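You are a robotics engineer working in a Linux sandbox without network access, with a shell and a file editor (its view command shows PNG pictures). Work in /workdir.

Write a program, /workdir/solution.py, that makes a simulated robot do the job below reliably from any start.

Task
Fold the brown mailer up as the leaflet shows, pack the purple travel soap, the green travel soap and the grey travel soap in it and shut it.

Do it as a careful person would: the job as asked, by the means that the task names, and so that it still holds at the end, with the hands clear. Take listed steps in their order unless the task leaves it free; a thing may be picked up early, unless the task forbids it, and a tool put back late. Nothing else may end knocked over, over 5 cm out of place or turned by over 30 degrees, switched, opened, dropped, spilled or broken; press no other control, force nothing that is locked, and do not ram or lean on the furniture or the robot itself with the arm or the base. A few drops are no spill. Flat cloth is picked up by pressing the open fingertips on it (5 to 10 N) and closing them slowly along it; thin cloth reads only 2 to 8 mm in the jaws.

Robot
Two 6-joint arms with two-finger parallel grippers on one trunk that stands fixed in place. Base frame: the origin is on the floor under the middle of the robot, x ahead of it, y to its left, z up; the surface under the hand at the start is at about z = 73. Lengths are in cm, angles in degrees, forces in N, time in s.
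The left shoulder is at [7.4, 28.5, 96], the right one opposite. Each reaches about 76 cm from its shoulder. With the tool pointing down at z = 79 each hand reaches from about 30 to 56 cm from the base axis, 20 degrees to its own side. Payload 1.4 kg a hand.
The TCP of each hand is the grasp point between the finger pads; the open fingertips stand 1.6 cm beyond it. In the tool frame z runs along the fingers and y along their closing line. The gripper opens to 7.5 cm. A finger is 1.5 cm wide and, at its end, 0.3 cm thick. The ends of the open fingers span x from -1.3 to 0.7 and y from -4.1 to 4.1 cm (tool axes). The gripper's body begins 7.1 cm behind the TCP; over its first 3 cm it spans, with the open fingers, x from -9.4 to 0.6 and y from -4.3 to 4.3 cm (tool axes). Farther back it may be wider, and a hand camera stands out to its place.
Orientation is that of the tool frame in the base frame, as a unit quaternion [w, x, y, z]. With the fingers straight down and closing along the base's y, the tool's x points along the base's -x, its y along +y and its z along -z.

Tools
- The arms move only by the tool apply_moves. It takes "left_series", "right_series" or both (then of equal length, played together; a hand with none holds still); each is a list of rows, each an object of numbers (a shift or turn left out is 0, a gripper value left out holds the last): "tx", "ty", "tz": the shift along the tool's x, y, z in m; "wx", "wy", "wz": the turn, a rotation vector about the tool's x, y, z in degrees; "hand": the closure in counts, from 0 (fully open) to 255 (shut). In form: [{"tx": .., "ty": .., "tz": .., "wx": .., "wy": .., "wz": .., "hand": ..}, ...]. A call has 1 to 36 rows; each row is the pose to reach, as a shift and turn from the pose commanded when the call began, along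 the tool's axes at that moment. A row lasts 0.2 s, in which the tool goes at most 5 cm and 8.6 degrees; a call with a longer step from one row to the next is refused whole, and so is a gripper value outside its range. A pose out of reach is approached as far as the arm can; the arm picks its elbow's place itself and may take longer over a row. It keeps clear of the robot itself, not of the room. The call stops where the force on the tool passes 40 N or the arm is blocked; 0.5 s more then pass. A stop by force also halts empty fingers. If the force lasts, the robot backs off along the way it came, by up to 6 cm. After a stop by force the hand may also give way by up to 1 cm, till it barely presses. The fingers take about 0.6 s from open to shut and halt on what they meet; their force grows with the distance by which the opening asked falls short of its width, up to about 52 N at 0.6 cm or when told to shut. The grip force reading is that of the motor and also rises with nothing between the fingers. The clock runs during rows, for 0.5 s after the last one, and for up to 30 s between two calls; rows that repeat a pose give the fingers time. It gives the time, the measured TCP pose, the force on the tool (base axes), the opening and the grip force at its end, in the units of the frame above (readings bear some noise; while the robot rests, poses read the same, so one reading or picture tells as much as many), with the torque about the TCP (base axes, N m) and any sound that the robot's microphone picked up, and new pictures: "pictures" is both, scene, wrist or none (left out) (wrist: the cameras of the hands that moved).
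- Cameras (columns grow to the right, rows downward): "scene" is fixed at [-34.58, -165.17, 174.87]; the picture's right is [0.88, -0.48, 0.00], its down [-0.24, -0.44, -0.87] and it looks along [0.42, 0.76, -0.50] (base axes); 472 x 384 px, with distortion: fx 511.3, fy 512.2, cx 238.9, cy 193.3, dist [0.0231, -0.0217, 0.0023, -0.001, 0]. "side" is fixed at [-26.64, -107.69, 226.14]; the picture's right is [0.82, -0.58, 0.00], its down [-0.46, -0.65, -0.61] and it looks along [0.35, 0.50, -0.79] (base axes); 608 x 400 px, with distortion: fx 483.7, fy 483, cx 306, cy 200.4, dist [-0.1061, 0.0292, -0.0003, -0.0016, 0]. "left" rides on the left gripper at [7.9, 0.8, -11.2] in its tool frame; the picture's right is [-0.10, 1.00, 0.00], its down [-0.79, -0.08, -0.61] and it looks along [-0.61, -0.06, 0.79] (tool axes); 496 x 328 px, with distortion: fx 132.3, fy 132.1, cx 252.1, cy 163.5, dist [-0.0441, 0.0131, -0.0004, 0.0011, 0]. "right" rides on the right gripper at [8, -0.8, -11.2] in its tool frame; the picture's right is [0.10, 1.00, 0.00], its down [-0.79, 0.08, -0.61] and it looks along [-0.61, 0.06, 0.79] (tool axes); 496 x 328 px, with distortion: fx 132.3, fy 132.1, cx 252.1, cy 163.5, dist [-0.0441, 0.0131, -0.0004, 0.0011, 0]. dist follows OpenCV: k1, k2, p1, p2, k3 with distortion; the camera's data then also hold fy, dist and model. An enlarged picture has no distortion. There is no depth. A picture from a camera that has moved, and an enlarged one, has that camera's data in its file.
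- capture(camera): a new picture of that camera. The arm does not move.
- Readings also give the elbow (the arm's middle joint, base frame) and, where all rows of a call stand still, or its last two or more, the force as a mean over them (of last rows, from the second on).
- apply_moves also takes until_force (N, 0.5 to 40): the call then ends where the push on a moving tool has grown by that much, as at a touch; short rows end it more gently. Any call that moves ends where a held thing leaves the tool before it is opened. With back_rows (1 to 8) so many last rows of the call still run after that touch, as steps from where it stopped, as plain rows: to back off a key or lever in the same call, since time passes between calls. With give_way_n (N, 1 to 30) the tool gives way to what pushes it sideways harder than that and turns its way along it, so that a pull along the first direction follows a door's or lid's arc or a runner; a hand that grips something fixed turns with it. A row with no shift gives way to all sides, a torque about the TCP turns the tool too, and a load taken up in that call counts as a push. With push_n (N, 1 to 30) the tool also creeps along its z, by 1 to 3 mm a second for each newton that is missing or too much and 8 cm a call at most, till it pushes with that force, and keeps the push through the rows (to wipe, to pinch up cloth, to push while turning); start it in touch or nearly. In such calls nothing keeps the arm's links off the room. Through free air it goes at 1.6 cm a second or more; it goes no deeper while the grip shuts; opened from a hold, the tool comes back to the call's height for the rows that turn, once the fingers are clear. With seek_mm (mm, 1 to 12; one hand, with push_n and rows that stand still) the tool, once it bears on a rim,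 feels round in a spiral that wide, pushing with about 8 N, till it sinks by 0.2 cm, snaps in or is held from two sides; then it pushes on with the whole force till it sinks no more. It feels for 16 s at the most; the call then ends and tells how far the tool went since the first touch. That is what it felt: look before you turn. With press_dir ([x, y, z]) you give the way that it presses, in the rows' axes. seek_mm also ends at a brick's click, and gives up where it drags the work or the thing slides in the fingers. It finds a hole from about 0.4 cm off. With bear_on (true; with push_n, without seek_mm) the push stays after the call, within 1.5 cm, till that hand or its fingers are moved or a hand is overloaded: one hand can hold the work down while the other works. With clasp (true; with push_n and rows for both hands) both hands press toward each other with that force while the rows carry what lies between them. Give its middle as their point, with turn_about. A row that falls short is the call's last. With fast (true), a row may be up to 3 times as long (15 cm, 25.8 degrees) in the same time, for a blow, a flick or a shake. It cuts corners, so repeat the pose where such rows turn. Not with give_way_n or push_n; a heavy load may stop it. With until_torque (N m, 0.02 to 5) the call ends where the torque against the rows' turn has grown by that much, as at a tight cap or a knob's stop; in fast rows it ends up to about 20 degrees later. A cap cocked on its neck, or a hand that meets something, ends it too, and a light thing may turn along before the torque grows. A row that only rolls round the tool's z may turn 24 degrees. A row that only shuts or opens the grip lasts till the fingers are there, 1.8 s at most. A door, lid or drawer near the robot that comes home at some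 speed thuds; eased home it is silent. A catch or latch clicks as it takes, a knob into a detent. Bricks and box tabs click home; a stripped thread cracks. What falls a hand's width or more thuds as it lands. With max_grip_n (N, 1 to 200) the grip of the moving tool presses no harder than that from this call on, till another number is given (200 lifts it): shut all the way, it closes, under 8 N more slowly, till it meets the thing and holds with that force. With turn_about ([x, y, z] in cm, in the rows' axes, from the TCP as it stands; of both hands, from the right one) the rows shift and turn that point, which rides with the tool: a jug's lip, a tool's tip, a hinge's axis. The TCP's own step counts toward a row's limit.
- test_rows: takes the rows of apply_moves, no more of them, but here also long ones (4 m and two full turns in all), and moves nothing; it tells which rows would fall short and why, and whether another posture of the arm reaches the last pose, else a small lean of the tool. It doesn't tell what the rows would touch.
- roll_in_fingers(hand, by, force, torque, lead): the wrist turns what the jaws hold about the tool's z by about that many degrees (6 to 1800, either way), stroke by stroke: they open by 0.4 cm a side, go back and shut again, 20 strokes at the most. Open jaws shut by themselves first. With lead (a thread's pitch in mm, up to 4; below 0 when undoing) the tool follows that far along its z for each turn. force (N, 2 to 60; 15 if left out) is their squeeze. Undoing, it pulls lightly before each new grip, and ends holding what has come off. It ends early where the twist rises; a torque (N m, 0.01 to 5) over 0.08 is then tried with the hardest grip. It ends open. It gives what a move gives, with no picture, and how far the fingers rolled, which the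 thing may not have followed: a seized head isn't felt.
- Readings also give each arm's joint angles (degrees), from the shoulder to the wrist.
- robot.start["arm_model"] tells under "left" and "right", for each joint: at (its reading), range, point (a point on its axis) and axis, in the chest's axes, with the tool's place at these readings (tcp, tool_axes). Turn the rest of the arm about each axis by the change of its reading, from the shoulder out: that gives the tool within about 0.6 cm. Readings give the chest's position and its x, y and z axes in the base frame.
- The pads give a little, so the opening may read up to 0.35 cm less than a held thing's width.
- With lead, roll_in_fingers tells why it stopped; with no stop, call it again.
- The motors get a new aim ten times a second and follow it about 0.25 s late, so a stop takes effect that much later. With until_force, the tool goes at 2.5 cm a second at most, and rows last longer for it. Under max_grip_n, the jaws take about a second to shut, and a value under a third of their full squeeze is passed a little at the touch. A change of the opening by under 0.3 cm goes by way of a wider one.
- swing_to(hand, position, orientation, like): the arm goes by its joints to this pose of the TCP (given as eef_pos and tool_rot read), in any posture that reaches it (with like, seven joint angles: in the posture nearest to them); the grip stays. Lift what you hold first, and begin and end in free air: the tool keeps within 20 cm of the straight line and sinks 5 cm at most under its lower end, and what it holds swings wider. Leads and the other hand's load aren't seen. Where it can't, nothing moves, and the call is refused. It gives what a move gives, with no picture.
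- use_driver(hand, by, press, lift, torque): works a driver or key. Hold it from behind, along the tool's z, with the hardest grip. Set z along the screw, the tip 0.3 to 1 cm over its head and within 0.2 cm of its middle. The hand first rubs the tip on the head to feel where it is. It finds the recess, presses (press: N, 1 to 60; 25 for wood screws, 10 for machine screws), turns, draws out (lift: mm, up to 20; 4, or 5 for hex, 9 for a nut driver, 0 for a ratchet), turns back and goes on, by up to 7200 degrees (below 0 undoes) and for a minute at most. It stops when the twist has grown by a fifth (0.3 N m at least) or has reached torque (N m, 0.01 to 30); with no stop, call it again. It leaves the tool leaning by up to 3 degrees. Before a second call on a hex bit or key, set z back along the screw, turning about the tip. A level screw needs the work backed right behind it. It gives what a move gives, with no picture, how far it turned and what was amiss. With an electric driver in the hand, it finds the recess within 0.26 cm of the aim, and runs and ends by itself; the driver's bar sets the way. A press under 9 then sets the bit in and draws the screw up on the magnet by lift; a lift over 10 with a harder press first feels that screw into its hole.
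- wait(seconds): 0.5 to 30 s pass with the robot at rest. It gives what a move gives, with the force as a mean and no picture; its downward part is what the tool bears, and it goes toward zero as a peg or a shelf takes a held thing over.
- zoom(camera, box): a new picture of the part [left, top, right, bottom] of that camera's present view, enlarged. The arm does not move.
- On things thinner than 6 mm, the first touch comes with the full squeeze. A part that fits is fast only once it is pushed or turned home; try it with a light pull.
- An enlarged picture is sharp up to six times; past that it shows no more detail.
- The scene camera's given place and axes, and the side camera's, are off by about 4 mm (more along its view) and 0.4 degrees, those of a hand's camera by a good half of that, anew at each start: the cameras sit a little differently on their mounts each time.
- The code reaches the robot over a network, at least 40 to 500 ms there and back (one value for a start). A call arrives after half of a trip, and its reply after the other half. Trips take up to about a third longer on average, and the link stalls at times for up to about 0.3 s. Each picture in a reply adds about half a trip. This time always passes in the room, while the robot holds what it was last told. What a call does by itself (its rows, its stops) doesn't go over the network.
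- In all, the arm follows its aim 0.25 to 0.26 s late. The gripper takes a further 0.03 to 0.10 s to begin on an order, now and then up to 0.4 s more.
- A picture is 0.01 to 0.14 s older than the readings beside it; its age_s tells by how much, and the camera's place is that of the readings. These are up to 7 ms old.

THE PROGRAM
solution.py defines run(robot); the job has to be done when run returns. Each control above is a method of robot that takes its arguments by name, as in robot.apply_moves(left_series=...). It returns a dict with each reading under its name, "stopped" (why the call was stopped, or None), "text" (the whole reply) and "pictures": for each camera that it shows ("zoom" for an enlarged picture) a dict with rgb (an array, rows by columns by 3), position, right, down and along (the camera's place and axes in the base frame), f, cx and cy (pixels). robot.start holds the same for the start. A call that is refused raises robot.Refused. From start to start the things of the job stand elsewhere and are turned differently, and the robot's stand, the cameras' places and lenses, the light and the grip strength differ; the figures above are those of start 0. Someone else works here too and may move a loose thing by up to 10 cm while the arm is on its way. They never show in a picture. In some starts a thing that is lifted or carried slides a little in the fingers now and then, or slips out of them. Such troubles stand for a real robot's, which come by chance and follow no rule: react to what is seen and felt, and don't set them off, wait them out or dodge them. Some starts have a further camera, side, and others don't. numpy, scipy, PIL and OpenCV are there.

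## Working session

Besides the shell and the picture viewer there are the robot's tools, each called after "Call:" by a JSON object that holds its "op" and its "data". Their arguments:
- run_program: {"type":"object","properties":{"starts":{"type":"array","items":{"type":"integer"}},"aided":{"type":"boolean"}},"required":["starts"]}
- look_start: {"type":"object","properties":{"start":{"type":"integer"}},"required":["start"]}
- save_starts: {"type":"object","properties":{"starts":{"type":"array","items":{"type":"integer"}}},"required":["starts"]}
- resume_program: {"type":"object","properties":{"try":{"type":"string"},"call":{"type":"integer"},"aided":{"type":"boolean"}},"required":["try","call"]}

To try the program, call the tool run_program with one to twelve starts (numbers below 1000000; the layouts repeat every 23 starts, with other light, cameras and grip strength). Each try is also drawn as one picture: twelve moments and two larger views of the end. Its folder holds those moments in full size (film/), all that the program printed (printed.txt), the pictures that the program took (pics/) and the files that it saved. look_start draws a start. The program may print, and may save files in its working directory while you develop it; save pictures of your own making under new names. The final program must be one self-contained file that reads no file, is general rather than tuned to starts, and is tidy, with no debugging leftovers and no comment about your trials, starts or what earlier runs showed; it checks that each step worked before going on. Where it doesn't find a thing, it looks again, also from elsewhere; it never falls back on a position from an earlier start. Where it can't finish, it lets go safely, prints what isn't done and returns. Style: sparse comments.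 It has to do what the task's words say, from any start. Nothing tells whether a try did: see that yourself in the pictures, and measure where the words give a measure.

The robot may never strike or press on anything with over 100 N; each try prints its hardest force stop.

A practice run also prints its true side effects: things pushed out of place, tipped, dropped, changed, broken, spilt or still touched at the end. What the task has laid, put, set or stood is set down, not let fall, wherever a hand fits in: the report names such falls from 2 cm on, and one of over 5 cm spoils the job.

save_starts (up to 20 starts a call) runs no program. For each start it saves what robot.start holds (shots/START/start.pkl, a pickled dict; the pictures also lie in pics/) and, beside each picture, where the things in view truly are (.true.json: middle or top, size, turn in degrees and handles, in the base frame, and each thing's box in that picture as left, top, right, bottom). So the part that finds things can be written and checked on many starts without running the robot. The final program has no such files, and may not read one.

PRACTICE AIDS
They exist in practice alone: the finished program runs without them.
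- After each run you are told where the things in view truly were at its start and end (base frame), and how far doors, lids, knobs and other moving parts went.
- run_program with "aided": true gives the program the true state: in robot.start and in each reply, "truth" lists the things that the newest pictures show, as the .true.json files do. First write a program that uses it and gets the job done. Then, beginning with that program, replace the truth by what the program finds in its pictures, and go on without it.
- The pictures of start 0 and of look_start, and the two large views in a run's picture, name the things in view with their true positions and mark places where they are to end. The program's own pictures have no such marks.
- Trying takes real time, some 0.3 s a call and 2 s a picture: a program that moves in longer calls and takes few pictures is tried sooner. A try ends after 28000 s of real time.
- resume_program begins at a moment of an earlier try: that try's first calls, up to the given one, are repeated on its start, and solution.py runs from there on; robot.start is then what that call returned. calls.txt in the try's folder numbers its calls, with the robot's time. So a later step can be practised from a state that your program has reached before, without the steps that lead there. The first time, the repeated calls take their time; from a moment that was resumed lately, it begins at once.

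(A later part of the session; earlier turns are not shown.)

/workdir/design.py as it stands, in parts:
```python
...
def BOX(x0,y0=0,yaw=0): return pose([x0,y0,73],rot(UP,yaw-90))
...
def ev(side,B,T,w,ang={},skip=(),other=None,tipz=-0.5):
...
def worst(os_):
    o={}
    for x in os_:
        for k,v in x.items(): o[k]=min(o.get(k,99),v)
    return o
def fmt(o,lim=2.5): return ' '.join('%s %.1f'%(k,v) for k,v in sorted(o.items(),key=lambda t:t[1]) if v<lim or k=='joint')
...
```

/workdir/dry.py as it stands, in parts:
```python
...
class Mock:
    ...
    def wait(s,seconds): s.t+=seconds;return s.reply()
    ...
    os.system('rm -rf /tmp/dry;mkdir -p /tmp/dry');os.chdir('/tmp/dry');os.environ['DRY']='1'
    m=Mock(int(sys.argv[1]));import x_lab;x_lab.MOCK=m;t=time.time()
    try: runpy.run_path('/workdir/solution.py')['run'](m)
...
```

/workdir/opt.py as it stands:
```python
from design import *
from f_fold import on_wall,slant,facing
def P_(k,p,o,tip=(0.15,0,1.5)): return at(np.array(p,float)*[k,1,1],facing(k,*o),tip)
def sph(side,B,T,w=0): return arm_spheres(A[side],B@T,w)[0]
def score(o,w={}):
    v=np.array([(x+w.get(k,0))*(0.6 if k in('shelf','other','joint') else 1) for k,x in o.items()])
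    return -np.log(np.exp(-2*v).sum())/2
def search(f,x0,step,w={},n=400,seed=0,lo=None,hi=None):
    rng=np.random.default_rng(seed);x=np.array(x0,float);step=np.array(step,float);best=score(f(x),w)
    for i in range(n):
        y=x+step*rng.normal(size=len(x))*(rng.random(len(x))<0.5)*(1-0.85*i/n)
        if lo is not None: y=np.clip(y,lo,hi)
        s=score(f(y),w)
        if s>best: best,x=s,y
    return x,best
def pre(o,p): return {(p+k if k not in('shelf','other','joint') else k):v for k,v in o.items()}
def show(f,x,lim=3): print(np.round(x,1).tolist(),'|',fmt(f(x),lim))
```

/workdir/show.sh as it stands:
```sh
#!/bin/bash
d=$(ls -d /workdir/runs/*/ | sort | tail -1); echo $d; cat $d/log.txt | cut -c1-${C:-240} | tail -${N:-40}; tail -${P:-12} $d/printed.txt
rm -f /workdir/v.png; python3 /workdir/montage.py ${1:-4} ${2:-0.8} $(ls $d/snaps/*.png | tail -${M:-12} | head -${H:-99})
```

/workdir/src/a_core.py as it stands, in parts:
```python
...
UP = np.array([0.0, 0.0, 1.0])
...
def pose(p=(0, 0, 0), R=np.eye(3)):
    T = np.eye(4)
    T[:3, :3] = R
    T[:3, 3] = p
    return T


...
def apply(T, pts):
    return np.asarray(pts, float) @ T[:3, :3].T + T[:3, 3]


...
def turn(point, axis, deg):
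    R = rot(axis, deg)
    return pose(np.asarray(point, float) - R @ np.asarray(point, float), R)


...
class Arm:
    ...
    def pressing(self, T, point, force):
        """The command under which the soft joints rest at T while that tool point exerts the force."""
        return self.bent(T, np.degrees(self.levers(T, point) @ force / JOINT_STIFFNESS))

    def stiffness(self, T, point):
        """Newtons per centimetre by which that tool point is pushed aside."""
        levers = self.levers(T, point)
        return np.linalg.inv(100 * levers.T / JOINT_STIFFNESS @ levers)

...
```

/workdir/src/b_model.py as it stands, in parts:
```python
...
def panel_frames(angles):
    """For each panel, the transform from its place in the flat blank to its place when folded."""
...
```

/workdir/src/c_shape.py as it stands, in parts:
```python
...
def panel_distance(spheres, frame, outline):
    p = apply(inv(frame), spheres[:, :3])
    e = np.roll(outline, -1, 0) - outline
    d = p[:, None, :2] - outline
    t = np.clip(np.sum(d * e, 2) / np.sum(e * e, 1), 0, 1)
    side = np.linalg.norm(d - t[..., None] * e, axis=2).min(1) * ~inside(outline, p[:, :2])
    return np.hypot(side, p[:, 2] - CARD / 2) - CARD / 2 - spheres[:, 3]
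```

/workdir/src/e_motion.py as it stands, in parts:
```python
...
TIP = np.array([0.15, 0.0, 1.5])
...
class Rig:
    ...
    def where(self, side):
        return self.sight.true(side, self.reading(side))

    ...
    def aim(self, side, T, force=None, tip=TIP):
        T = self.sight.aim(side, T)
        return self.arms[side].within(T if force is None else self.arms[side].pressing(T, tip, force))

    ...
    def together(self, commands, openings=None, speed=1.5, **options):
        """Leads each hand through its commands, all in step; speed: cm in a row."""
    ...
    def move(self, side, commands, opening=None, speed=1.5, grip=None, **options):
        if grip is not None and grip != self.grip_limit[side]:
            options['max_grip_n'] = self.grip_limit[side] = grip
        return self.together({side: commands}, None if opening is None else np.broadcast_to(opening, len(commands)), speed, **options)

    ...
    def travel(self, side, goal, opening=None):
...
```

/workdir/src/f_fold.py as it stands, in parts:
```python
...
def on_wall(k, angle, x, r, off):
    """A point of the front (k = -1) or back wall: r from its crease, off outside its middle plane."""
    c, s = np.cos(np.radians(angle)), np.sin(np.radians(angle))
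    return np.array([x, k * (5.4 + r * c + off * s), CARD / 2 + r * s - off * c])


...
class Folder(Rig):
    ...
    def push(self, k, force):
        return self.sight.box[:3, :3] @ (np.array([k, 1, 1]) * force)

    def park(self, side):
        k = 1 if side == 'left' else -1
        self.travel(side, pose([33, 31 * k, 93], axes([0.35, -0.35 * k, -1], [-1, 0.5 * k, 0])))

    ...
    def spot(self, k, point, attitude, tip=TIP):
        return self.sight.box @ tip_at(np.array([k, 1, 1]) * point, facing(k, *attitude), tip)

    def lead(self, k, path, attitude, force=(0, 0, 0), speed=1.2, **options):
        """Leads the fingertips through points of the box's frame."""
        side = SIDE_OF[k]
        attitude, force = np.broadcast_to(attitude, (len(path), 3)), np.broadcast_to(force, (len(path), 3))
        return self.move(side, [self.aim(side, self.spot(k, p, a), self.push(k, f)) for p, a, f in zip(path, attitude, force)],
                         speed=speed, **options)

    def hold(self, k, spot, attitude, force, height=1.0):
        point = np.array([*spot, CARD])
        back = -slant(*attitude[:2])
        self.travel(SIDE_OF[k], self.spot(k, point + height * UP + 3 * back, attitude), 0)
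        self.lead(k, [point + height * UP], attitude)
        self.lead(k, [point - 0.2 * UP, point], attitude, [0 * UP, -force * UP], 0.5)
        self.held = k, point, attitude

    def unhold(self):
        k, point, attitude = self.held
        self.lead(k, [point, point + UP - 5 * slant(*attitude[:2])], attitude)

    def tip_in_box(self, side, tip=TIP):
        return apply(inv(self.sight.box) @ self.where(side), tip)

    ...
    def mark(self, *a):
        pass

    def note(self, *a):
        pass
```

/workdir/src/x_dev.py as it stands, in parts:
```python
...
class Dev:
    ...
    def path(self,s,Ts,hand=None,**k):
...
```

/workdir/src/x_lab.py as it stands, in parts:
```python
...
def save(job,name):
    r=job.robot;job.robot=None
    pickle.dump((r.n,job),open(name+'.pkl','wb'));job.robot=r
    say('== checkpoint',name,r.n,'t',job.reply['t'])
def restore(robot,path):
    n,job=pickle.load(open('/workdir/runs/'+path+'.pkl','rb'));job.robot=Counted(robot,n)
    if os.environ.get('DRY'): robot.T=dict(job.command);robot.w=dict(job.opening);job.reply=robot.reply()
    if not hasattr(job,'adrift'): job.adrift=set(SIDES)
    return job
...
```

```bash
cd /workdir; N=45 ./show.sh 4 0.8; cat runs/053_start14/calls.txt | tail -5; cat montage.py
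```

```text
/workdir/runs/053_start14/
      shut [ 3.94 -5.8  -0.05] [  4.21 -13.1   -0.8 ] 7.15
      HELD [ 3.68 -5.56 -0.11] [  3.92 -10.77   4.53] 6.79
# 96 rolled ([45.1, 2.8], 73.1, -123.0, 0) {'front': 43}
      shut [ 4.01 -5.41 -0.08] [  3.98 -12.57   0.11] 6.96
      HELD [ 3.63 -5.14 -0.3 ] [ 3.57 -9.16  5.36] 6.74
# 106 rolled ([45.0, 2.8], 73.1, -123.0, 0) {'front': 69}
  look [45.18  2.92] -123.0 true ([45.0, 2.8], -123.0) share 0.94 {'front': (36, 0, 38)}
== checkpoint half 113 t 188.8
# 117 seesaw ([44.4, 3.2], 75.2, -123.0, 22) {'front': 22}
      tip [ -0.08 -10.78   0.51] F [ 0.3  0.4 -5.1] w 0.0
# 121 under ([44.6, 3.5], 75.2, -121.0, 22) {'front': 22}
      tip [ 8.71 11.49  2.97] F [-2.8 -1.  -0.7] w 0.0
# 123 lowered ([44.7, 3.6], 75.0, -120.0, 19) {'wingR': 2, 'front': 29}
   ! 126 apply_moves stopped in row 36 (left hand): the arm was blocked (hand on something outside); the commanded pose is now the measured one ['stopped in row 36 (left hand): the arm was blocked (hand on something outside); the commanded 
# 127 holding ([45.4, 3.4], 73.7, -120.0, 6) {'ear_bR': 12, 'wingR': 9, 'front': 30, 'back': 12, 'lid': 2, 'outerL': 1}
      tip [ 2.71 -0.3   1.18] F [0. 0. 0.] w 0.0
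      42 [ 8.9 11.5  2.9] 1.6 [-2.1 -3.1  2.5]
      54 [ 8.7 10.6  4.3] 1.29 [-4.  -5.4  2.8]
# 130 53 ([45.5, 3.4], 74.0, -119.0, 9) {'ear_bR': 26, 'wingR': 7, 'front': 30, 'back': 20, 'outerR': 1, 'lid': 2, 'outerL': 1}
      66 [ 8.5 10.1  5.4] 1.65 [-5.7 -8.4  2.3]
      77 [8.1 6.3 5.8] 1.0 [-4.2 -7.8  2.3]
      89 [8.4 4.9 5.9] 1.24 [-3.4 -6.9  2.1]
# 134 89 ([45.4, 4.6], 73.7, -123.0, 6) {'ear_bR': 11, 'back': 80, 'wingR': -1, 'front': 30, 'outerR': 1, 'outerL': 1}
      101 [8.6 3.  5.6] 1.95 [-2.7 -5.1  2.1]
      113 [8.9 2.  5.4] 1.84 [-3.  -3.4  1.6]
      124 [8.6 1.5 4.9] 1.21 [-2.3 -2.   1.4]
# 138 124 ([45.5, 7.2], 73.5, -146.0, 3) {'ear_bR': 10, 'wingR': 2, 'back': 56, 'front': 30}
      136 [8.3 1.4 4.5] 0.33 [-1.4 -1.4  0.9]
      148 [8.3 1.  3.4] 0.65 [-0.7 -0.9  0.7]
      148 [8.3 0.9 3.5] 0.54 [-0.3 -1.2  1.6]
# 142 148 ([45.5, 8.1], 73.4, -149.0, 3) {'ear_bR': 10, 'back': 54, 'wingR': 3, 'lid': 2, 'front': 30}
      148 [8.3 0.7 3.6] 0.31 [ 0.1 -1.3  2.2]
      148 [8.3 0.5 3.7] 0.15 [ 0.4 -1.2  2.6]
# 146 peak ([45.5, 8.0], 73.4, -149.0, 3) {'ear_bR': 10, 'back': 55, 'wingR': 3, 'lid': 2, 'front': 30}
      tip [8.31 0.49 3.75] F [ 0.2 -1.2  1.8] w 0.0
# 150 done ([45.7, 8.7], 73.1, -156.0, 0) {'wingR': 1, 'ear_bR': 10, 'back': 32, 'front': 30}
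== checkpoint back 150 t 259.4
146 250.7 s zoom
147 254.9 s apply_moves
148 257.5 s apply_moves
149 259.4 s apply_moves
150 259.5 s zoom
import sys
from PIL import Image, ImageDraw
def montage(files,out,cols=3,scale=1.0,labels=None):
    ims=[Image.open(f).convert('RGB') if isinstance(f,str) else Image.fromarray(f) for f in files]
    W=max(i.width for i in ims);H=max(i.height for i in ims)
    rows=(len(ims)+cols-1)//cols
    o=Image.new('RGB',(cols*W,rows*H))
    for k,i in enumerate(ims):
        o.paste(i,((k%cols)*W,(k//cols)*H))
    if scale!=1: o=o.resize((int(o.width*scale),int(o.height*scale)),Image.LANCZOS)
    d=ImageDraw.Draw(o)
    for k,f in enumerate(files):
        lab=labels[k] if labels else (f.split('/')[-1] if isinstance(f,str) else str(k))
        d.text((int((k%cols)*W*scale)+2,int((k//cols)*H*scale)+2),lab,fill=(255,255,0))
    o.save(out)
if __name__=='__main__':
    montage(sys.argv[3:],'/workdir/v.png',int(sys.argv[1]),float(sys.argv[2]))
```

View /workdir/v.png

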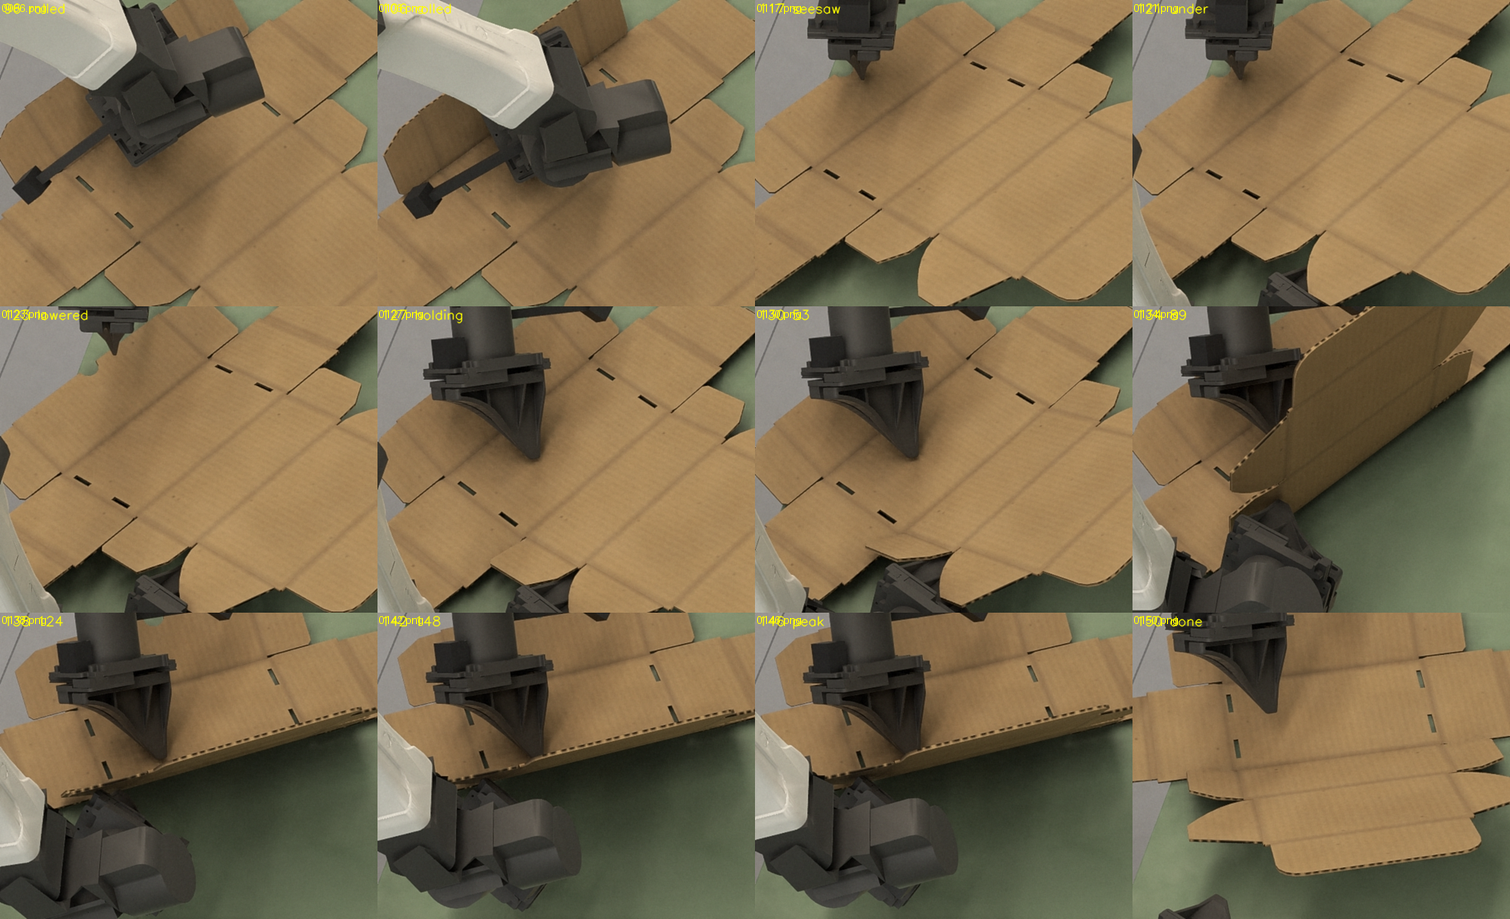

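```bash
cd /workdir; cat > g6.py <<'E'
from opt import *
def off(side,T,F,tip=(0.15,0,1.5)):
    C=A[side].pressing(T,np.array(tip),-F*UP);return np.round(gap(T,C),1)
Bs=[BOX(36,3,-35),BOX(46,3,-35)]
rods={40:(190,17,90),100:(198,20,90),150:(205,42,110)}
def rod(a): return P_(1,on_wall(1,a,8.3,6.1,.6),[np.interp(a,list(rods),v) for v in zip(*rods.values())])
def H(px,py,back,F):
    def f(x):
        o=[]
        for B in Bs:
            T=P_(-1,(-px,py,.3),x[:3])
            o.append(ev('left',B,T,0,{'front':30,'back':back},other=sph('right',B,rod(back))));o[-1]['off']=(9-off('left',B@T,F)[0])/2
        return worst(o)
    return f
for px,py in ((6,-1),(6,-2.5)):
  for back,F in ((108,20),(146,10)):
    for x0 in ([126,60,30],[128,43,-55],[110,40,80]):
      f=H(px,py,back,F);x,s=search(f,x0,[10,5,20],{},100);print(px,py,back,end=' ');show(f,x)
E
time python3 g6.py
```

```text
6 -1 108 [112.7, 68.9, 30.3] | lid -1.5 tuck -1.5 back -0.8 off -0.3 wingR 1.2 table 1.9 joint 8.0
6 -1 108 [156.2, 46.4, -57.8] | off -2.0 tuck -1.4 lid -1.2 joint -0.8 back 0.4 wingL 0.6 ear_bL 1.1 table 1.3 front 2.7
6 -1 108 [140.0, 33.7, 108.5] | off -1.2 table -0.2 wingL -0.1 lid 0.1 front 0.2 tuck 1.0 back 1.5 ear_fL 2.5 joint 8.0
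6 -1 146 [127.2, 65.8, 24.0] | lid -0.8 back -0.5 tuck -0.4 table 1.8 off 2.0 other 2.4 wingR 2.5 joint 8.1
6 -1 146 [127.1, 48.6, -28.8] | lid -1.2 tuck -0.0 front 0.0 wingR 0.3 back 0.4 off 0.8 table 1.4 ear_bR 2.5 ear_fL 2.6 other 2.6 joint 7.7
6 -1 146 [139.5, 43.9, 70.2] | lid -1.1 back -0.8 tuck 0.1 table 1.2 off 1.7 front 2.1 joint 9.7
6 -2.5 108 [131.8, 56.4, 44.2] | tuck -1.9 lid -1.1 off -0.8 back 0.2 table 1.6 front 1.9 joint 9.9
6 -2.5 108 [159.5, 45.1, -52.0] | off -1.5 joint -0.7 tuck -0.6 lid -0.5 table 1.2 front 1.8 back 1.9 wingL 2.0 ear_bL 2.2
6 -2.5 108 [141.1, 30.1, 75.5] | off -0.8 front -0.2 wingL 0.3 lid 0.4 tuck 0.6 table 0.7 back 1.2 joint 7.4
6 -2.5 146 [102.9, 65.3, 8.9] | lid -1.0 tuck -0.6 back -0.3 wingR 0.5 table 1.8 off 1.9 front 2.0 other 2.7 joint 10.8
6 -2.5 146 [161.2, 57.3, 8.5] | lid -0.9 back 0.2 wingL 0.7 tuck 0.9 wingR 1.4 table 1.6 front 2.1 off 2.2 other 2.8 ear_bR 2.8 joint 8.0
6 -2.5 146 [85.6, 43.6, 94.4] | lid -1.5 tuck -1.3 front -0.3 off 0.1 shelf 0.8 table 1.1 wingR 1.4 joint 1.7 ear_fR 2.4
real	0m7.048s
user	0m7.000s
sys	0m0.116s
```

```bash
cd /workdir; cat > g6.py <<'E'
from opt import *
def off(side,T,F,tip=(0.15,0,1.5)):
    C=A[side].pressing(T,np.array(tip),-F*UP);return np.round(gap(T,C),1)
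Bs=[BOX(36,3,-35),BOX(46,3,-35)]
rods={40:(190,17,90),100:(198,20,90),150:(205,42,110)}
def rod(a): return P_(1,on_wall(1,a,8.3,6.1,.6),[np.interp(a,list(rods),v) for v in zip(*rods.values())])
def maxback(B,T):
    S=sph('left',B,T)
    for a in np.arange(70,165,2.):
        F=panel_frames({**FLAT,'back':a})
        if min(panel_distance(S,B@F[k],PANELS[k][3]).min() for k in ('back','lid','tuck','wingL','wingR','ear_bL','ear_bR'))<0.4: return a
    return 165
import itertools
for px,py in ((6,-1),(6,-3)):
  res=[]
  for az,dip,roll in itertools.product((90,110,130,150),(35,45,55,65),(-90,-60,-30,0,45,90)):
    T=P_(-1,(-px,py,.3),(az,dip,roll))
    o=worst([ev('left',B,T,0,{'front':30}) for B in Bs])
    if min(o.values())<0: continue
    res.append((dip,-maxback(Bs[1],T),az,roll,max(off('left',B@T,10)[0] for B in Bs),max(off('left',B@T,10)[1] for B in Bs),fmt(o,2)))
  for dip in (35,45,55,65):
    for r in sorted(r for r in res if r[0]==dip)[:4]: print(px,py,*r)
E
time python3 g6.py
```

```text
6 -1 35 -122.0 90 45 8.9 16.4 front 0.1 table 0.9 ear_fR 1.3 shelf 1.8 joint 4.9
6 -1 35 -116.0 110 45 7.9 14.5 front 0.8 table 0.9 joint 5.2
6 -1 35 -114.0 150 -60 7.2 14.7 table 0.9 joint 0.9 front 1.0
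6 -1 35 -112.0 130 90 6.1 11.5 front 0.1 table 1.0 joint 7.4
6 -1 45 -122.0 110 -90 8.9 16.3 front 0.1 ear_fR 0.4 shelf 0.9 table 1.3 joint 4.0
6 -1 45 -120.0 90 90 8.7 15.8 front 0.6 table 1.3 shelf 1.7 joint 3.7
6 -1 45 -118.0 90 -60 7.8 13.9 front 1.0 table 1.2 shelf 1.5 ear_fR 1.9 joint 7.7
6 -1 45 -116.0 110 -60 8.5 15.3 front 1.0 table 1.2 joint 6.4
6 -1 55 -116.0 90 -90 7.3 13.0 table 1.6 joint 8.0
6 -1 55 -114.0 110 -90 8.1 14.3 table 1.6 ear_fR 1.6 front 1.7 joint 3.8
6 -1 55 -112.0 90 90 7.9 13.9 table 1.6 joint 3.5
6 -1 55 -108.0 90 -60 6.9 12.1 table 1.5 joint 9.4
6 -1 65 -108.0 90 -90 6.4 11.0 table 1.8 joint 8.1
6 -1 65 -106.0 110 -90 7.0 12.0 table 1.8 joint 3.8
6 -1 65 -102.0 90 90 6.8 11.7 table 1.8 joint 3.5
6 -1 65 -100.0 90 -60 5.9 9.9 table 1.8 joint 10.8
6 -3 35 -112.0 130 45 6.1 11.6 table 0.9 front 0.9 joint 6.4
6 -3 35 -98.0 150 45 5.0 9.2 front 0.7 table 0.9 joint 7.5
6 -3 35 -98.0 150 90 5.1 9.4 front 0.5 table 1.0 joint 7.3
6 -3 45 -124.0 90 90 8.4 15.6 shelf 0.1 front 0.1 table 1.3 joint 3.5
6 -3 45 -122.0 90 -60 7.5 13.6 shelf 0.3 front 0.6 table 1.2 ear_fR 1.4 joint 6.9
6 -3 45 -120.0 110 -60 8.2 15.1 front 0.6 table 1.2 shelf 1.7 joint 5.5
6 -3 45 -120.0 110 90 7.2 13.5 front 0.1 shelf 0.4 table 1.3 joint 5.4
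6 -3 55 -122.0 90 -90 7.0 12.7 shelf 0.9 front 1.4 table 1.6 ear_fR 1.7 joint 7.8
6 -3 55 -118.0 110 -90 7.8 14.1 ear_fR 0.6 front 0.9 table 1.6 shelf 1.9 joint 3.9
6 -3 55 -116.0 90 90 7.6 13.7 front 1.4 shelf 1.5 table 1.6 joint 3.4
6 -3 55 -114.0 90 -60 6.7 11.8 front 1.2 table 1.5 joint 8.5
6 -3 65 -114.0 90 -90 6.1 10.8 front 1.6 table 1.8 joint 8.2
6 -3 65 -110.0 110 -90 6.7 11.8 front 1.2 ear_fR 1.5 table 1.8 joint 3.9
6 -3 65 -108.0 90 90 6.6 11.5 front 1.6 table 1.8 joint 3.4
6 -3 65 -104.0 90 -60 5.6 9.6 front 1.5 table 1.8 joint 10.4
real	0m3.654s
user	0m3.831s
sys	0m0.024s
```

```bash
cd /workdir; cat > solution.py <<'E'
import sys
sys.path.insert(0,'/workdir/src')
from x_lab import *
DRY=os.environ.get('DRY')
def run(robot):
    j=restore(robot,'053_start14/half');S=j.sight
    rest, presser, rod = S.angles['front'], (135, 66, 0), (190, 17, 90)
    arc = [on_wall(-1, a, 0, 5.3, -0.25) for a in np.linspace(rest + 8, 0, 7)]
    j.travel('left', j.spot(-1, arc[0] + 4 * UP, presser), 0)
    j.lead(-1, arc[:1], presser)
    j.lead(-1, arc, presser, np.outer(np.linspace(0, 4, 7), -UP), 0.3)
    under = on_wall(1, 30, 8.3, 6.1, 0.6)
    flat, outside = S.box, j.spot(1, under + [11, 0, 0], rod)
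    S.box = flat @ turn([0, -5.4, 0], [1, 0, 0], rest - 20)
    j.travel('right', outside, 0)
    S.box = flat
    j.lead(1, [under], rod)
    j.lead(-1, arc[::-1] + [arc[0] + 3 * UP], presser, speed=0.8)
    j.mark('lowered');S.angles['front']=30
    save(j,'under')
    pin,pa,N=np.array([-6,-2,CARD]),(95,52,-80),11
    j.hold(-1,pin[:2],pa,N,3)
    j.mark('holding','left')
    att={40: rod, 100: (198, 20, 90), 150: (205, 42, 110)}
    A=lambda a:[np.interp(a, list(att), v) for v in zip(*att.values())]
    load=lambda a:j.push(1,(on_wall(1,a,0,0,0)-on_wall(1,a,0,0,1))*a/20)
    e,last=np.zeros(3),0;P=j.spot(-1,pin,pa);p0=apply(j.where('left'),TIP);B0=S.box
    for i,a in enumerate([42,54,66,78,90,100,110,118,118]):
        e,last=e+load(a)-load(last),a
        T=j.spot(1,on_wall(1,a,8.3,6.1,.6),A(a))
        j.together({'right':[j.aim('right',T,e)],'left':[j.aim('left',P,-e*[1,1,0]-N*UP)]},speed=1)
        d=(apply(j.where('left'),TIP)-p0)*[1,1,0]
        S.box=pose(d)@B0
        T=j.spot(1,on_wall(1,a,8.3,6.1,.6),A(a))
        miss=apply(T,TIP)-apply(j.where('right'),TIP)
        e=e+0.6*j.arms['right'].stiffness(T,TIP)@miss
        j.note(a,j.tip_in_box('right').round(1),miss.round(1),(B0[:3,:3].T@e).round(1),'pin',(B0[:3,:3].T@d).round(1),j.tip_in_box('left')[2].round(1))
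        if i%2==0: j.mark('%d'%a)
    save(j,'handover')
    F=11;way=j.push(1,[0,-.25,-1]);P=j.spot(-1,pin,pa)
    j.together({'right':[j.aim('right',T,F*way)],'left':[j.aim('left',P,-N*UP)]},speed=.6)
    j.mark('steep','right')
    j.unhold();j.lead(-1,[[6,-12,12]],(110,52,-70))
    j.mark('alone','right')
    j.park('left')
    for i,a in enumerate([128,138,148,148,148]):
        T=j.spot(1,on_wall(1,a,8.3,6.1,.6),A(a))
        j.move('right',[j.aim('right',T,F*way)],speed=1)
        miss=apply(T,TIP)-apply(j.where('right'),TIP)
        F-=1.5*miss[2];j.note(a,round(F,1),j.tip_in_box('right').round(1))
        if i%2==0: j.mark('%d'%a)
    j.wait(12)
    angles=np.linspace(148,75,9)
    j.lead(1,[on_wall(1,a,8.3,6.1,.8) for a in angles],[A(a) for a in angles],[np.array([0,-.25,-1])*F*max(0,1-i/5) for i in range(9)])
    j.lead(1, [on_wall(1, 70, 19, 8, 0.8)], (194, 20, 90))
    j.mark('done')
    save(j,'back')
E
python3 dry.py 14
```

```text
== checkpoint under 121 t 19.7
   ! 134 apply_moves None ['MARGIN left -42.6 [-41.  44. 122.  39.  75. 161.]']
   ! 135 apply_moves None ['MARGIN left -61.4 [ -34.   56.  137.   13.   43. -179.]']
   ! 136 apply_moves None ['MARGIN left -59.2 [-96. -42. 167. 120.  87. 177.]MARGIN right -46.3 [ -16.   95.  180. -134.   35.   78.]']
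   ! 137 apply_moves None ['MARGIN left -52.2 [-115.  -43.  165.  122.  105.  170.]MARGIN right -163.3 [  70. -251.  170.  198.  118.  142.]']
   ! 138 apply_moves None ['MARGIN left -0.9 [174. -28.  97.  69. 160.  92.]MARGIN right -28.7 [ 100.   58.  124.  -19.  158. -147.]']
   ! 140 apply_moves None ['MARGIN left -168.8 [-149.  -23.  121.  257.  167.  -37.]MARGIN right -32.8 [ 96. 116.  14. 121. 126. -33.]']
   ! 141 apply_moves None ['MARGIN left -109.7 [ -67.   37.   94.  198.  159. -127.]MARGIN right -4.5 [ 87. 100.  63.  93. 115. -24.]']
   ! 142 apply_moves None ['MARGIN left -139.6 [ -65.   46.   85.  228.  170. -105.]MARGIN right -7.8 [-42. 123.  14.  93. 144. -37.]']
   ! 143 apply_moves None ['MARGIN right -18.1 [-33. 114.  14. 106. 105. -23.]']
   ! 144 apply_moves None ['MARGIN right 1.0 [ 19.  61. 131. -87.  70. 117.]']
== checkpoint handover 145 t 107.7
   ! 146 apply_moves None ['MARGIN right -0.2 [ 18.  59. 141. -88.  62. 110.]']
   ! 147 apply_moves None ['MARGIN right 1.0 [ 28.  70. 174. -87.  52.  67.]']
   ! 154 apply_moves None ['MARGIN right 0.4 [ 31.  66. 174. -88.  54.  70.]']
   ! 156 apply_moves None ['MARGIN right 0.6 [ 35.  58. 174. -87.  57.  74.]']
   ! 157 apply_moves None ['MARGIN right 0.9 [ 41.  47. 174. -84.  60.  81.]']
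   ! 159 apply_moves None ['MARGIN right 1.0 [ 42.  44. 174. -82.  61.  82.]']
   ! 160 apply_moves None ['MARGIN right 1.0 [ 42.  44. 174. -82.  61.  82.]']
   ! 163 apply_moves None ['MARGIN right 0.3 [ 21.  75. 174. -88.  41.  65.]']
   ! 164 apply_moves None ['MARGIN right -0.1 [ -3.  64. 175. -64.  30.  37.]']
== checkpoint back 165 t 159.8
robot time 160 cpu 1
```

```bash
cd /workdir; sed -i "s|    m=Mock(int(sys.argv\[1\]));|    Arm.pressing=lambda s,T,p,f:T\n    m=Mock(int(sys.argv[1]));|" dry.py; python3 dry.py 14
```

```text
== checkpoint under 121 t 18.9
== checkpoint handover 139 t 32.1
== checkpoint back 157 t 63.4
robot time 63 cpu 1
```

Call:
{"op": "resume_program", "data": {"try": "053_start14", "call": 113, "aided": true}}

```text
start 14: the program ran to its end; ended at 272 s after 44 calls; force stops 0; side effects: none; picture: runs/054_start14/film.png
truly, at the start (base frame, cm): brown mailer middle [46.9, -2.9, 73.1], turned -85.0 degrees; travel soap middle [42.4, 25.9, 73.9], turned 11.0 degrees; brown mailer inside top [47.3, -2.8, 73.3], turned -85.0 degrees; travel soap middle [54.5, 37.3, 73.9], turned 102.0 degrees; travel soap middle [49.8, -45.8, 73.9], turned -98.0 degrees; brown mailer left front ear middle [36.9, 8.7, 73.1], turned to -0.0 degrees (shut 90.0, open 0.0); brown mailer left wall top middle [45.2, 15.0, 73.1], turned to 0.0 degrees (shut 90.0, open 0.0); brown mailer left inner wall middle [44.9, 19.0, 73.1], turned to 0.0 degrees (shut 90.0, open 0.0); brown mailer left outer wall middle [45.6, 11.1, 73.1], turned to -0.0 degrees (shut 90.0, open 0.0); brown mailer front wall middle [37.9, -3.7, 73.1], turned to -0.0 degrees (shut 90.0, open 0.0); brown mailer right front ear middle [39.1, -16.0, 73.1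], turned to -0.0 degrees (shut 90.0, open 0.0); brown mailer left back ear middle [54.6, 10.3, 73.1], turned to 0.0 degrees (shut 90.0, open 0.0); brown mailer right outer wall middle [48.1, -16.8, 73.1], turned to -0.0 degrees (shut 90.0, open 0.0); brown mailer right wall top middle [48.5, -20.8, 73.1], turned to 0.0 degrees (shut 90.0, open 0.0); brown mailer right inner wall middle [48.8, -24.7, 73.1], turned to 0.0 degrees (shut 90.0, open 0.0); brown mailer back wall middle [55.9, -2.0, 73.1], turned to -0.0 degrees (shut 90.0, open 0.0)
truly, at the end (base frame, cm): brown mailer middle [40.4, 5.2, 73.2], turned -157.0 degrees; travel soap middle [42.0, 46.9, 73.9], turned 11.0 degrees; brown mailer inside top [40.5, 4.8, 73.3], turned -157.0 degrees; travel soap middle [54.5, 37.3, 73.9], turned 102.0 degrees; travel soap middle [49.8, -45.8, 73.9], turned -98.0 degrees; brown mailer right lid wing middle [35.3, -13.4, 80.9], turned to -7.5 degrees (shut 90.0, open 0.0); brown mailer tuck flap middle [48.7, -14.6, 86.7], turned to -0.0 degrees (shut 90.0, open 0.0); brown mailer lid middle [46.2, -8.6, 81.2], turned to 0.0 degrees (shut 90.0, open 0.0); brown mailer right back ear middle [32.0, -6.8, 75.8], turned to 11.4 degrees (shut 90.0, open 0.0); brown mailer back wall middle [43.6, -2.4, 75.5], turned to 40.2 degrees (shut 90.0, open 0.0); brown mailer front wall middle [37.1, 13.0, 75.1], turned to 31.9 degrees (shut 90.0, open 0.0); brown mailer left lid wing middle [57.2, -4.0, 81.2], turned to 0.0 degrees (shut 90.0, open 0.0); brown mailer left front ear middle [48.6, 17.7, 75.0], turned to 0.1 degrees (shut 90.0, open 0.0); brown mailer right outer wall middle [27.5, -0.2, 73.1], turned to -0.6 degrees (shut 90.0, open 0.0); brown mailer right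 wall top middle [23.8, -1.8, 73.1], turned to 0.0 degrees (shut 90.0, open 0.0); brown mailer right inner wall middle [20.2, -3.3, 73.0], turned to -0.1 degrees (shut 90.0, open 0.0)
truly, parts that move: brown mailer left front ear turns from 90 (shut) to 0 (open) degrees: -0 at the start, -0 to 0.1 on the way, 0.1 at the end; brown mailer left wall top turns from 90 (shut) to 0 (open) degrees: 0 at the start, 0 to 0.3 on the way, 0.2 at the end; brown mailer left inner wall turns from 90 (shut) to 0 (open) degrees: 0 at the start, -0.1 to 0 on the way, -0.1 at the end; brown mailer left outer wall turns from 90 (shut) to 0 (open) degrees: -0 at the start, -0 to 0.4 on the way, 0 at the end; brown mailer front wall turns from 90 (shut) to 0 (open) degrees: -0 at the start, -0 to 69.2 on the way, 31.9 at the end; brown mailer right front ear turns from 90 (shut) to 0 (open) degrees: -0 at the start, -0 to 0.1 on the way, 0 at the end; brown mailer left back ear turns from 90 (shut) to 0 (open) degrees: 0 at the start, -1.1 to 0.1 on the way, -1 at the end; brown mailer right outer wall turns from 90 (shut) to 0 (open) degrees: -0 at the start, -0.6 to 4 on the way, -0.6 at the end
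```

```bash
cd /workdir; M=16 ./show.sh 4 0.7
```

```text
/workdir/runs/054_start14/
# 121 lowered ([44.7, 3.6], 75.0, -120.0, 19) {'wingR': 2, 'front': 29}
== checkpoint under 121 t 210.6
# 125 holding ([45.4, 3.4], 74.1, -120.0, 11) {'ear_bR': 13, 'wingR': 10, 'outerR': 2, 'front': 29, 'back': 11}
      tip [ 6.   -1.75  0.84] F [ -0.1   1.9 -13.8] w 0.0
      42 [ 8.7 10.8  3.3] [-0.2  0.6  0.5] [-1.  -2.1  2. ] pin [-0.   0.1  0. ] 0.9
# 127 42 ([45.4, 3.4], 74.1, -120.0, 10) {'ear_bR': 20, 'wingR': 11, 'outerR': 2, 'front': 29, 'back': 14, 'lid': 1}
      54 [8.6 9.9 4. ] [-0.2  0.5  0.7] [-1.7 -3.4  2.8] pin [0.2 0.2 0. ] 1.0
      66 [8.6 8.7 4.9] [-0.1  0.4  0.5] [-2.4 -4.7  3.1] pin [0.1 0.2 0. ] 1.3
# 130 66 ([45.3, 3.4], 74.6, -120.0, 16) {'ear_bR': 27, 'wingR': 4, 'outerR': 3, 'front': 29, 'back': 18, 'lid': 1}
      78 [8.5 8.3 5.5] [-0.7  0.7  0.5] [-3.2 -6.7  3.1] pin [0.1 0.2 0. ] 1.5
      90 [8.3 7.6 6. ] [-1.3  0.9  0.3] [-3.9 -9.2  2.5] pin [0.2 0.2 0. ] 1.6
# 133 90 ([45.3, 3.5], 74.9, -120.0, 20) {'ear_bR': 24, 'wingR': -2, 'outerR': 4, 'front': 29, 'back': 24}
      100 [8.3 7.  6.4] [-1.7  1.1 -0.1] [ -5.5 -12.    1.2] pin [0.2 0.3 0. ] 1.7
      110 [6.1 1.6 6.7] [ 0.7 -3.  -0.6] [ 4.3 -8.2  2.3] pin [1.6 1.2 0. ] 1.6
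# 136 110 ([43.1, 3.6], 73.5, -139.0, 4) {'ear_bR': 11, 'back': 90, 'wingR': -9, 'front': 30, 'ear_bL': -1}
      118 [13.  -1.1  5.7] [6.1 1.6 0.1] [-10.8  -6.5  -4. ] pin [-1.3  0.7  0. ] 0.5
      118 [1.6 1.5 5.4] [-2.3 -6.4  0.4] [21.   1.5  7.2] pin [4.4 0.7 0. ] 0.6
# 139 118 ([41.4, 2.2], 73.1, -150.0, 0) {'back': 85, 'ear_bR': 11, 'wingR': -9, 'front': 32, 'ear_bL': -1}
== checkpoint handover 139 t 234.2
# 141 steep ([40.9, 1.9], 73.2, -150.0, 0) {'ear_bR': 11, 'back': 49, 'wingR': -7, 'front': 32, 'ear_bL': -1}
      tip [10.46  1.26  1.12] F [1.5 0.5 0.5] w 0.0
# 144 alone ([40.9, 2.0], 73.1, -151.0, 0) {'ear_bR': 11, 'wingR': -7, 'back': 48, 'front': 32}
      tip [10.57  1.27  1.09] F [0.7 0.3 0.2] w 0.0
      128 3.9 [11.2  0.3  0.6]
# 147 128 ([40.7, 2.4], 73.2, -153.0, 0) {'ear_bR': 11, 'wingR': -7, 'back': 46, 'ear_bL': -1, 'front': 32}
      138 0.9 [9.5 0.6 2.7]
      148 -0.2 [8.7 0.3 3.1]
# 150 148 ([40.7, 4.7], 73.3, -155.0, 2) {'wingR': -7, 'ear_bR': 11, 'back': 46, 'ear_bL': -1}
      148 -0.8 [8.5 0.4 3.5]
      148 -1.1 [8.4 0.5 3.7]
# 153 148 ([40.8, 4.8], 73.4, -155.0, 2) {'wingR': -7, 'ear_bR': 11, 'back': 46, 'ear_bL': -1}
# 157 done ([40.4, 5.2], 73.2, -157.0, 0) {'wingR': -8, 'ear_bR': 11, 'back': 40, 'front': 32}
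== checkpoint back 157 t 271.5
```

View /workdir/v.png

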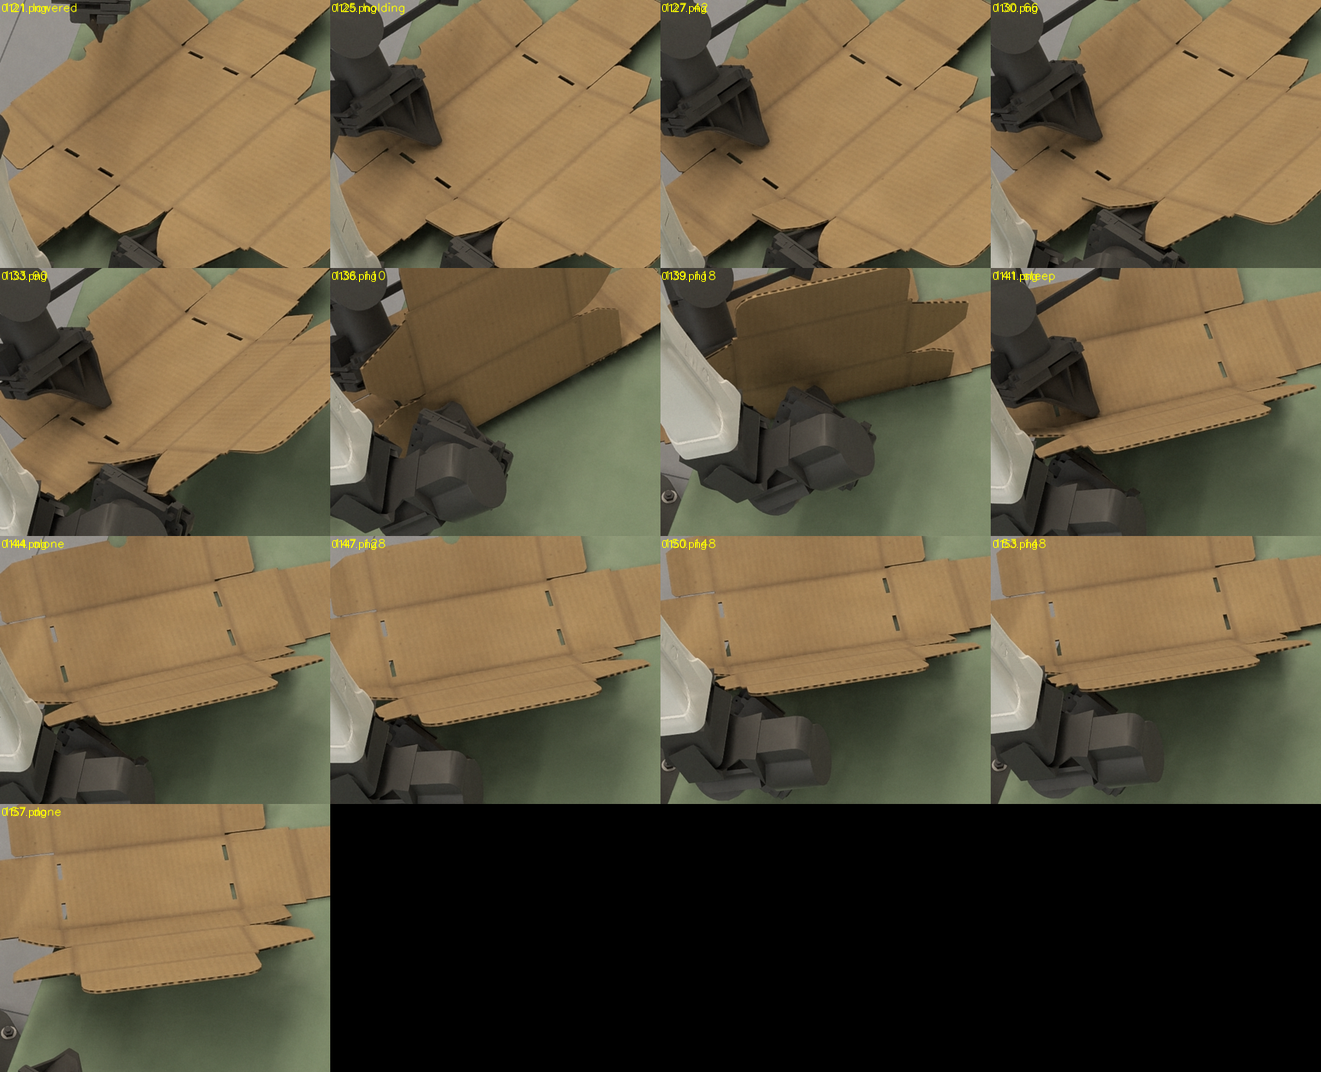

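```bash
cd /workdir; cat > g7.py <<'E'
from opt import *
import itertools
print(A['right'].range.T)
for h in (-135,-150,-165,-180):
  for y0 in (0,8):
    Bs=[BOX(39,y0,h+90),BOX(47,y0,h+90)]
    out=[]
    for az in (210,225,240,255,270):
      best=None
      for dip,roll in itertools.product((8,12,16,20,25,30),(90,-90)):
        T=P_(1,(2,11,2.5),(az,dip,roll));o=worst([ev('right',B,T,0) for B in Bs])
        if min(o['joint']-1,o['table']-.5,o['shelf']-1)>0: best=(dip,roll);break
      out.append((az,best))
    print(h,y0,out)
E
python3 g7.py; grep -il "on the way" runs/054_start14/* 
```

```text
[[-148.  -88.    2.  -88.    2. -118.]
 [ 173.  118.  175.   88.  178.  118.]]
-135 0 [(210, (16, 90)), (225, (16, 90)), (240, None), (255, None), (270, None)]
-135 8 [(210, (16, 90)), (225, (16, 90)), (240, None), (255, None), (270, None)]
-150 0 [(210, (16, 90)), (225, (16, 90)), (240, (16, 90)), (255, None), (270, None)]
-150 8 [(210, (16, 90)), (225, (16, 90)), (240, (16, 90)), (255, None), (270, None)]
-165 0 [(210, (25, 90)), (225, (16, 90)), (240, (16, 90)), (255, (16, 90)), (270, None)]
-165 8 [(210, (25, 90)), (225, (20, 90)), (240, (16, 90)), (255, (16, 90)), (270, None)]
-180 0 [(210, None), (225, (30, 90)), (240, (20, 90)), (255, (16, 90)), (270, (16, 90))]
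-180 8 [(210, (30, 90)), (225, (30, 90)), (240, (25, 90)), (255, (16, 90)), (270, (16, 90))]grep: runs/054_start14/film: Is a directory
grep: runs/054_start14/pics: Is a directory
grep: runs/054_start14/snaps: Is a directory
```

```bash
cd /workdir; cat > g7.py <<'E'
from opt import *
import itertools
h=-165
Bs=[BOX(38,6,h+90),BOX(47,6,h+90)]
def evt(side,B,T,tilt,ang):
    S=sph(side,B,T);F=panel_frames({**FLAT,**ang});Bt=B@turn([0,-5.4,0],[1,0,0],tilt)
    return {k:panel_distance(S,Bt@F[k],PANELS[k][3]).min() for k in ('back','lid','tuck','wingR','ear_bR')}
print('seesaw fit')
for y in (11,14,17,22,28):
  for z in (2.,):
    for dip in (16,19):
      T=P_(1,(2+(y-11)*.27,y,z),(255,dip,90));print(y,z,dip,fmt(evt('right',Bs[0],T,20,{}),9),'|',fmt(worst([ev('right',B,T,0) for B in Bs])))
print('pusher')
for a,dip in ((45,16),(70,16),(95,20),(120,35),(148,55)):
  for roll in (90,):
    T=P_(1,on_wall(1,a,2,6.3,.3),(255,dip,roll));print(a,dip,fmt(worst([ev('right',B,T,0,{'back':a},skip=('back',)) for B in Bs])))
print('presser')
for att in ((135,66,0),(90,66,0),(70,66,0),(60,70,0),(70,70,-60),(80,60,-80)):
    print(att,fmt(worst([ev('left',B,P_(-1,(0,-10.7,.3),att),0) for B in Bs])))
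def off(side,T,F,tip=(0.15,0,1.5)):
    C=A[side].pressing(T,np.array(tip),F);return np.round(gap(T,C),1)
def maxback(B,T):
    S=sph('left',B,T)
    for a in np.arange(70,165,2.):
        F=panel_frames({**FLAT,'back':a})
        if min(panel_distance(S,B@F[k],PANELS[k][3]).min() for k in ('back','lid','tuck','wingL','wingR','ear_bL','ear_bR'))<0.: return a
print('pin')
for az,dip,roll in itertools.product((70,90),(48,55,62),(-90,90)):
    T=P_(-1,(-2,-1.5,.3),(az,dip,roll))
    print(az,dip,roll,maxback(Bs[0],T),off('left',Bs[0]@T,-14*UP),fmt(worst([ev('left',B,T,0,{'front':30}) for B in Bs])))
print('front pin')
def H(x):
    o=[]
    for B in Bs:
        T=P_(1,(x[3],x[4],.3),x[:3])
        for f in (90,120,148): o.append(ev('right',B,T,0,{'front':f,'back':88,'lid':-10}))
        S=sph('right',B,T);p=apply(inv(B),S[:,:3]);m=(abs(p[:,0])<10)&(p[:,2]<24)
        o[-1]['side']=(5.25+(p[m,2]-7.3).clip(0)*.17-p[m,1]-S[m,3]).min()
        o[-1]['off']=(9-off('right',B@T,-14*UP)[0])/2
    return worst(o)
for x0 in ([170,60,0,3,2],[150,60,-30,3,3],[180,55,0,5,2],[120,70,-60,0,3]):
    x,s=search(H,x0,[10,5,20,1,.5],{},150,lo=[0,0,-200,-2,0],hi=[360,90,200,6,4.5]);show(H,x)
E
python3 g7.py
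```

```text
seesaw fit
11 2.0 16 tuck -2.7 lid 0.1 wingR 1.6 back 3.2 ear_bR 7.4 | table 0.6 joint 3.3
11 2.0 19 tuck -2.2 lid -0.4 wingR 0.9 back 3.0 ear_bR 7.3 | table 1.1 joint 3.8
14 2.0 16 tuck 0.2 lid 1.2 wingR 3.5 back 4.4 ear_bR 7.9 | table 0.6 joint 3.0
14 2.0 19 tuck 0.2 lid 0.6 wingR 3.0 back 4.4 ear_bR 7.9 | table 1.1 joint 3.6
17 2.0 16 tuck 2.1 lid 3.4 wingR 5.1 back 6.5 ear_bR 8.8 | table 0.6 joint 2.8
17 2.0 19 tuck 1.6 lid 2.9 wingR 4.8 back 6.5 ear_bR 8.8 | table 1.1 joint 3.4
22 2.0 16 tuck 4.0 lid 6.7 wingR 7.6 | table 0.6 joint 2.8
22 2.0 19 tuck 3.4 lid 6.5 wingR 7.4 | table 1.1 joint 3.4
28 2.0 16 tuck 8.4 | table -0.9 joint -0.9
28 2.0 19 tuck 8.1 | table 0.5 joint 0.8
pusher
45 16 lid 0.1 back 0.9 tuck 1.3 joint 3.4
70 16 lid 0.4 back 1.3 joint 3.7
95 20 lid 0.5 back 1.7 joint 4.8
120 35 lid 0.5 back 1.9 joint 7.0
148 55 lid 0.5 back 1.9 joint 4.2
presser
(135, 66, 0) table 1.9 joint 2.4
(90, 66, 0) table 1.9 joint 8.6
(70, 66, 0) table 1.9 joint 7.9
(60, 70, 0) table 1.9 joint 8.5
(70, 70, -60) table 1.9 joint 5.1
(80, 60, -80) joint -1.7 table 1.7
pin
70 48 -90 116.0 [10.2 20.4] front 1.3 table 1.4 joint 1.7 ear_fR 2.0
70 48 90 126.0 [ 7.8 15.9] front 0.5 table 1.4 joint 6.5
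70 55 -90 110.0 [ 9.5 18.6] joint 1.5 table 1.6 front 2.5
70 55 90 120.0 [ 7.5 14.8] front 1.3 table 1.6 joint 7.4
70 62 -90 104.0 [ 8.6 16.4] joint 1.5 table 1.8
70 62 90 116.0 [ 6.9 13.3] table 1.8 front 2.0 joint 8.6
90 48 -90 124.0 [ 9.5 19.7] joint -3.3 front 0.9 ear_fR 0.9 table 1.4
90 48 90 126.0 [ 6.2 12.8] front 0.9 table 1.4 joint 9.1
90 55 -90 118.0 [ 9.1 18.1] joint -3.4 table 1.6 front 2.2 ear_fR 2.2
90 55 90 120.0 [ 6. 12.] table 1.6 front 2.2 joint 9.8
90 62 -90 112.0 [ 8.4 16.3] joint -3.4 table 1.8
90 62 90 114.0 [ 5.6 10.9] table 1.8 joint 9.7
front pin
[162.3, 65.1, -21.3, 3.6, 1.2] | front -0.5 off 1.0 side 1.7 table 1.8 lid 1.9 back 2.5 wingR 2.6 ear_fR 2.6 joint 4.6
[132.0, 69.2, -47.0, 5.1, 3.5] | front 0.2 side 0.8 lid 1.1 back 1.4 off 1.8 table 1.9 wingR 1.9 joint 2.3 ear_fR 2.8
[164.9, 66.8, -21.1, 4.8, 1.2] | front -0.5 off 1.1 side 1.5 lid 1.7 ear_fR 1.8 table 1.8 wingR 2.0 back 2.4 joint 5.3
[135.3, 67.9, -41.7, 3.9, 3.4] | front 0.1 side 0.9 lid 1.2 back 1.5 off 1.6 table 1.8 joint 2.0 wingR 2.5 ear_fR 2.9
```

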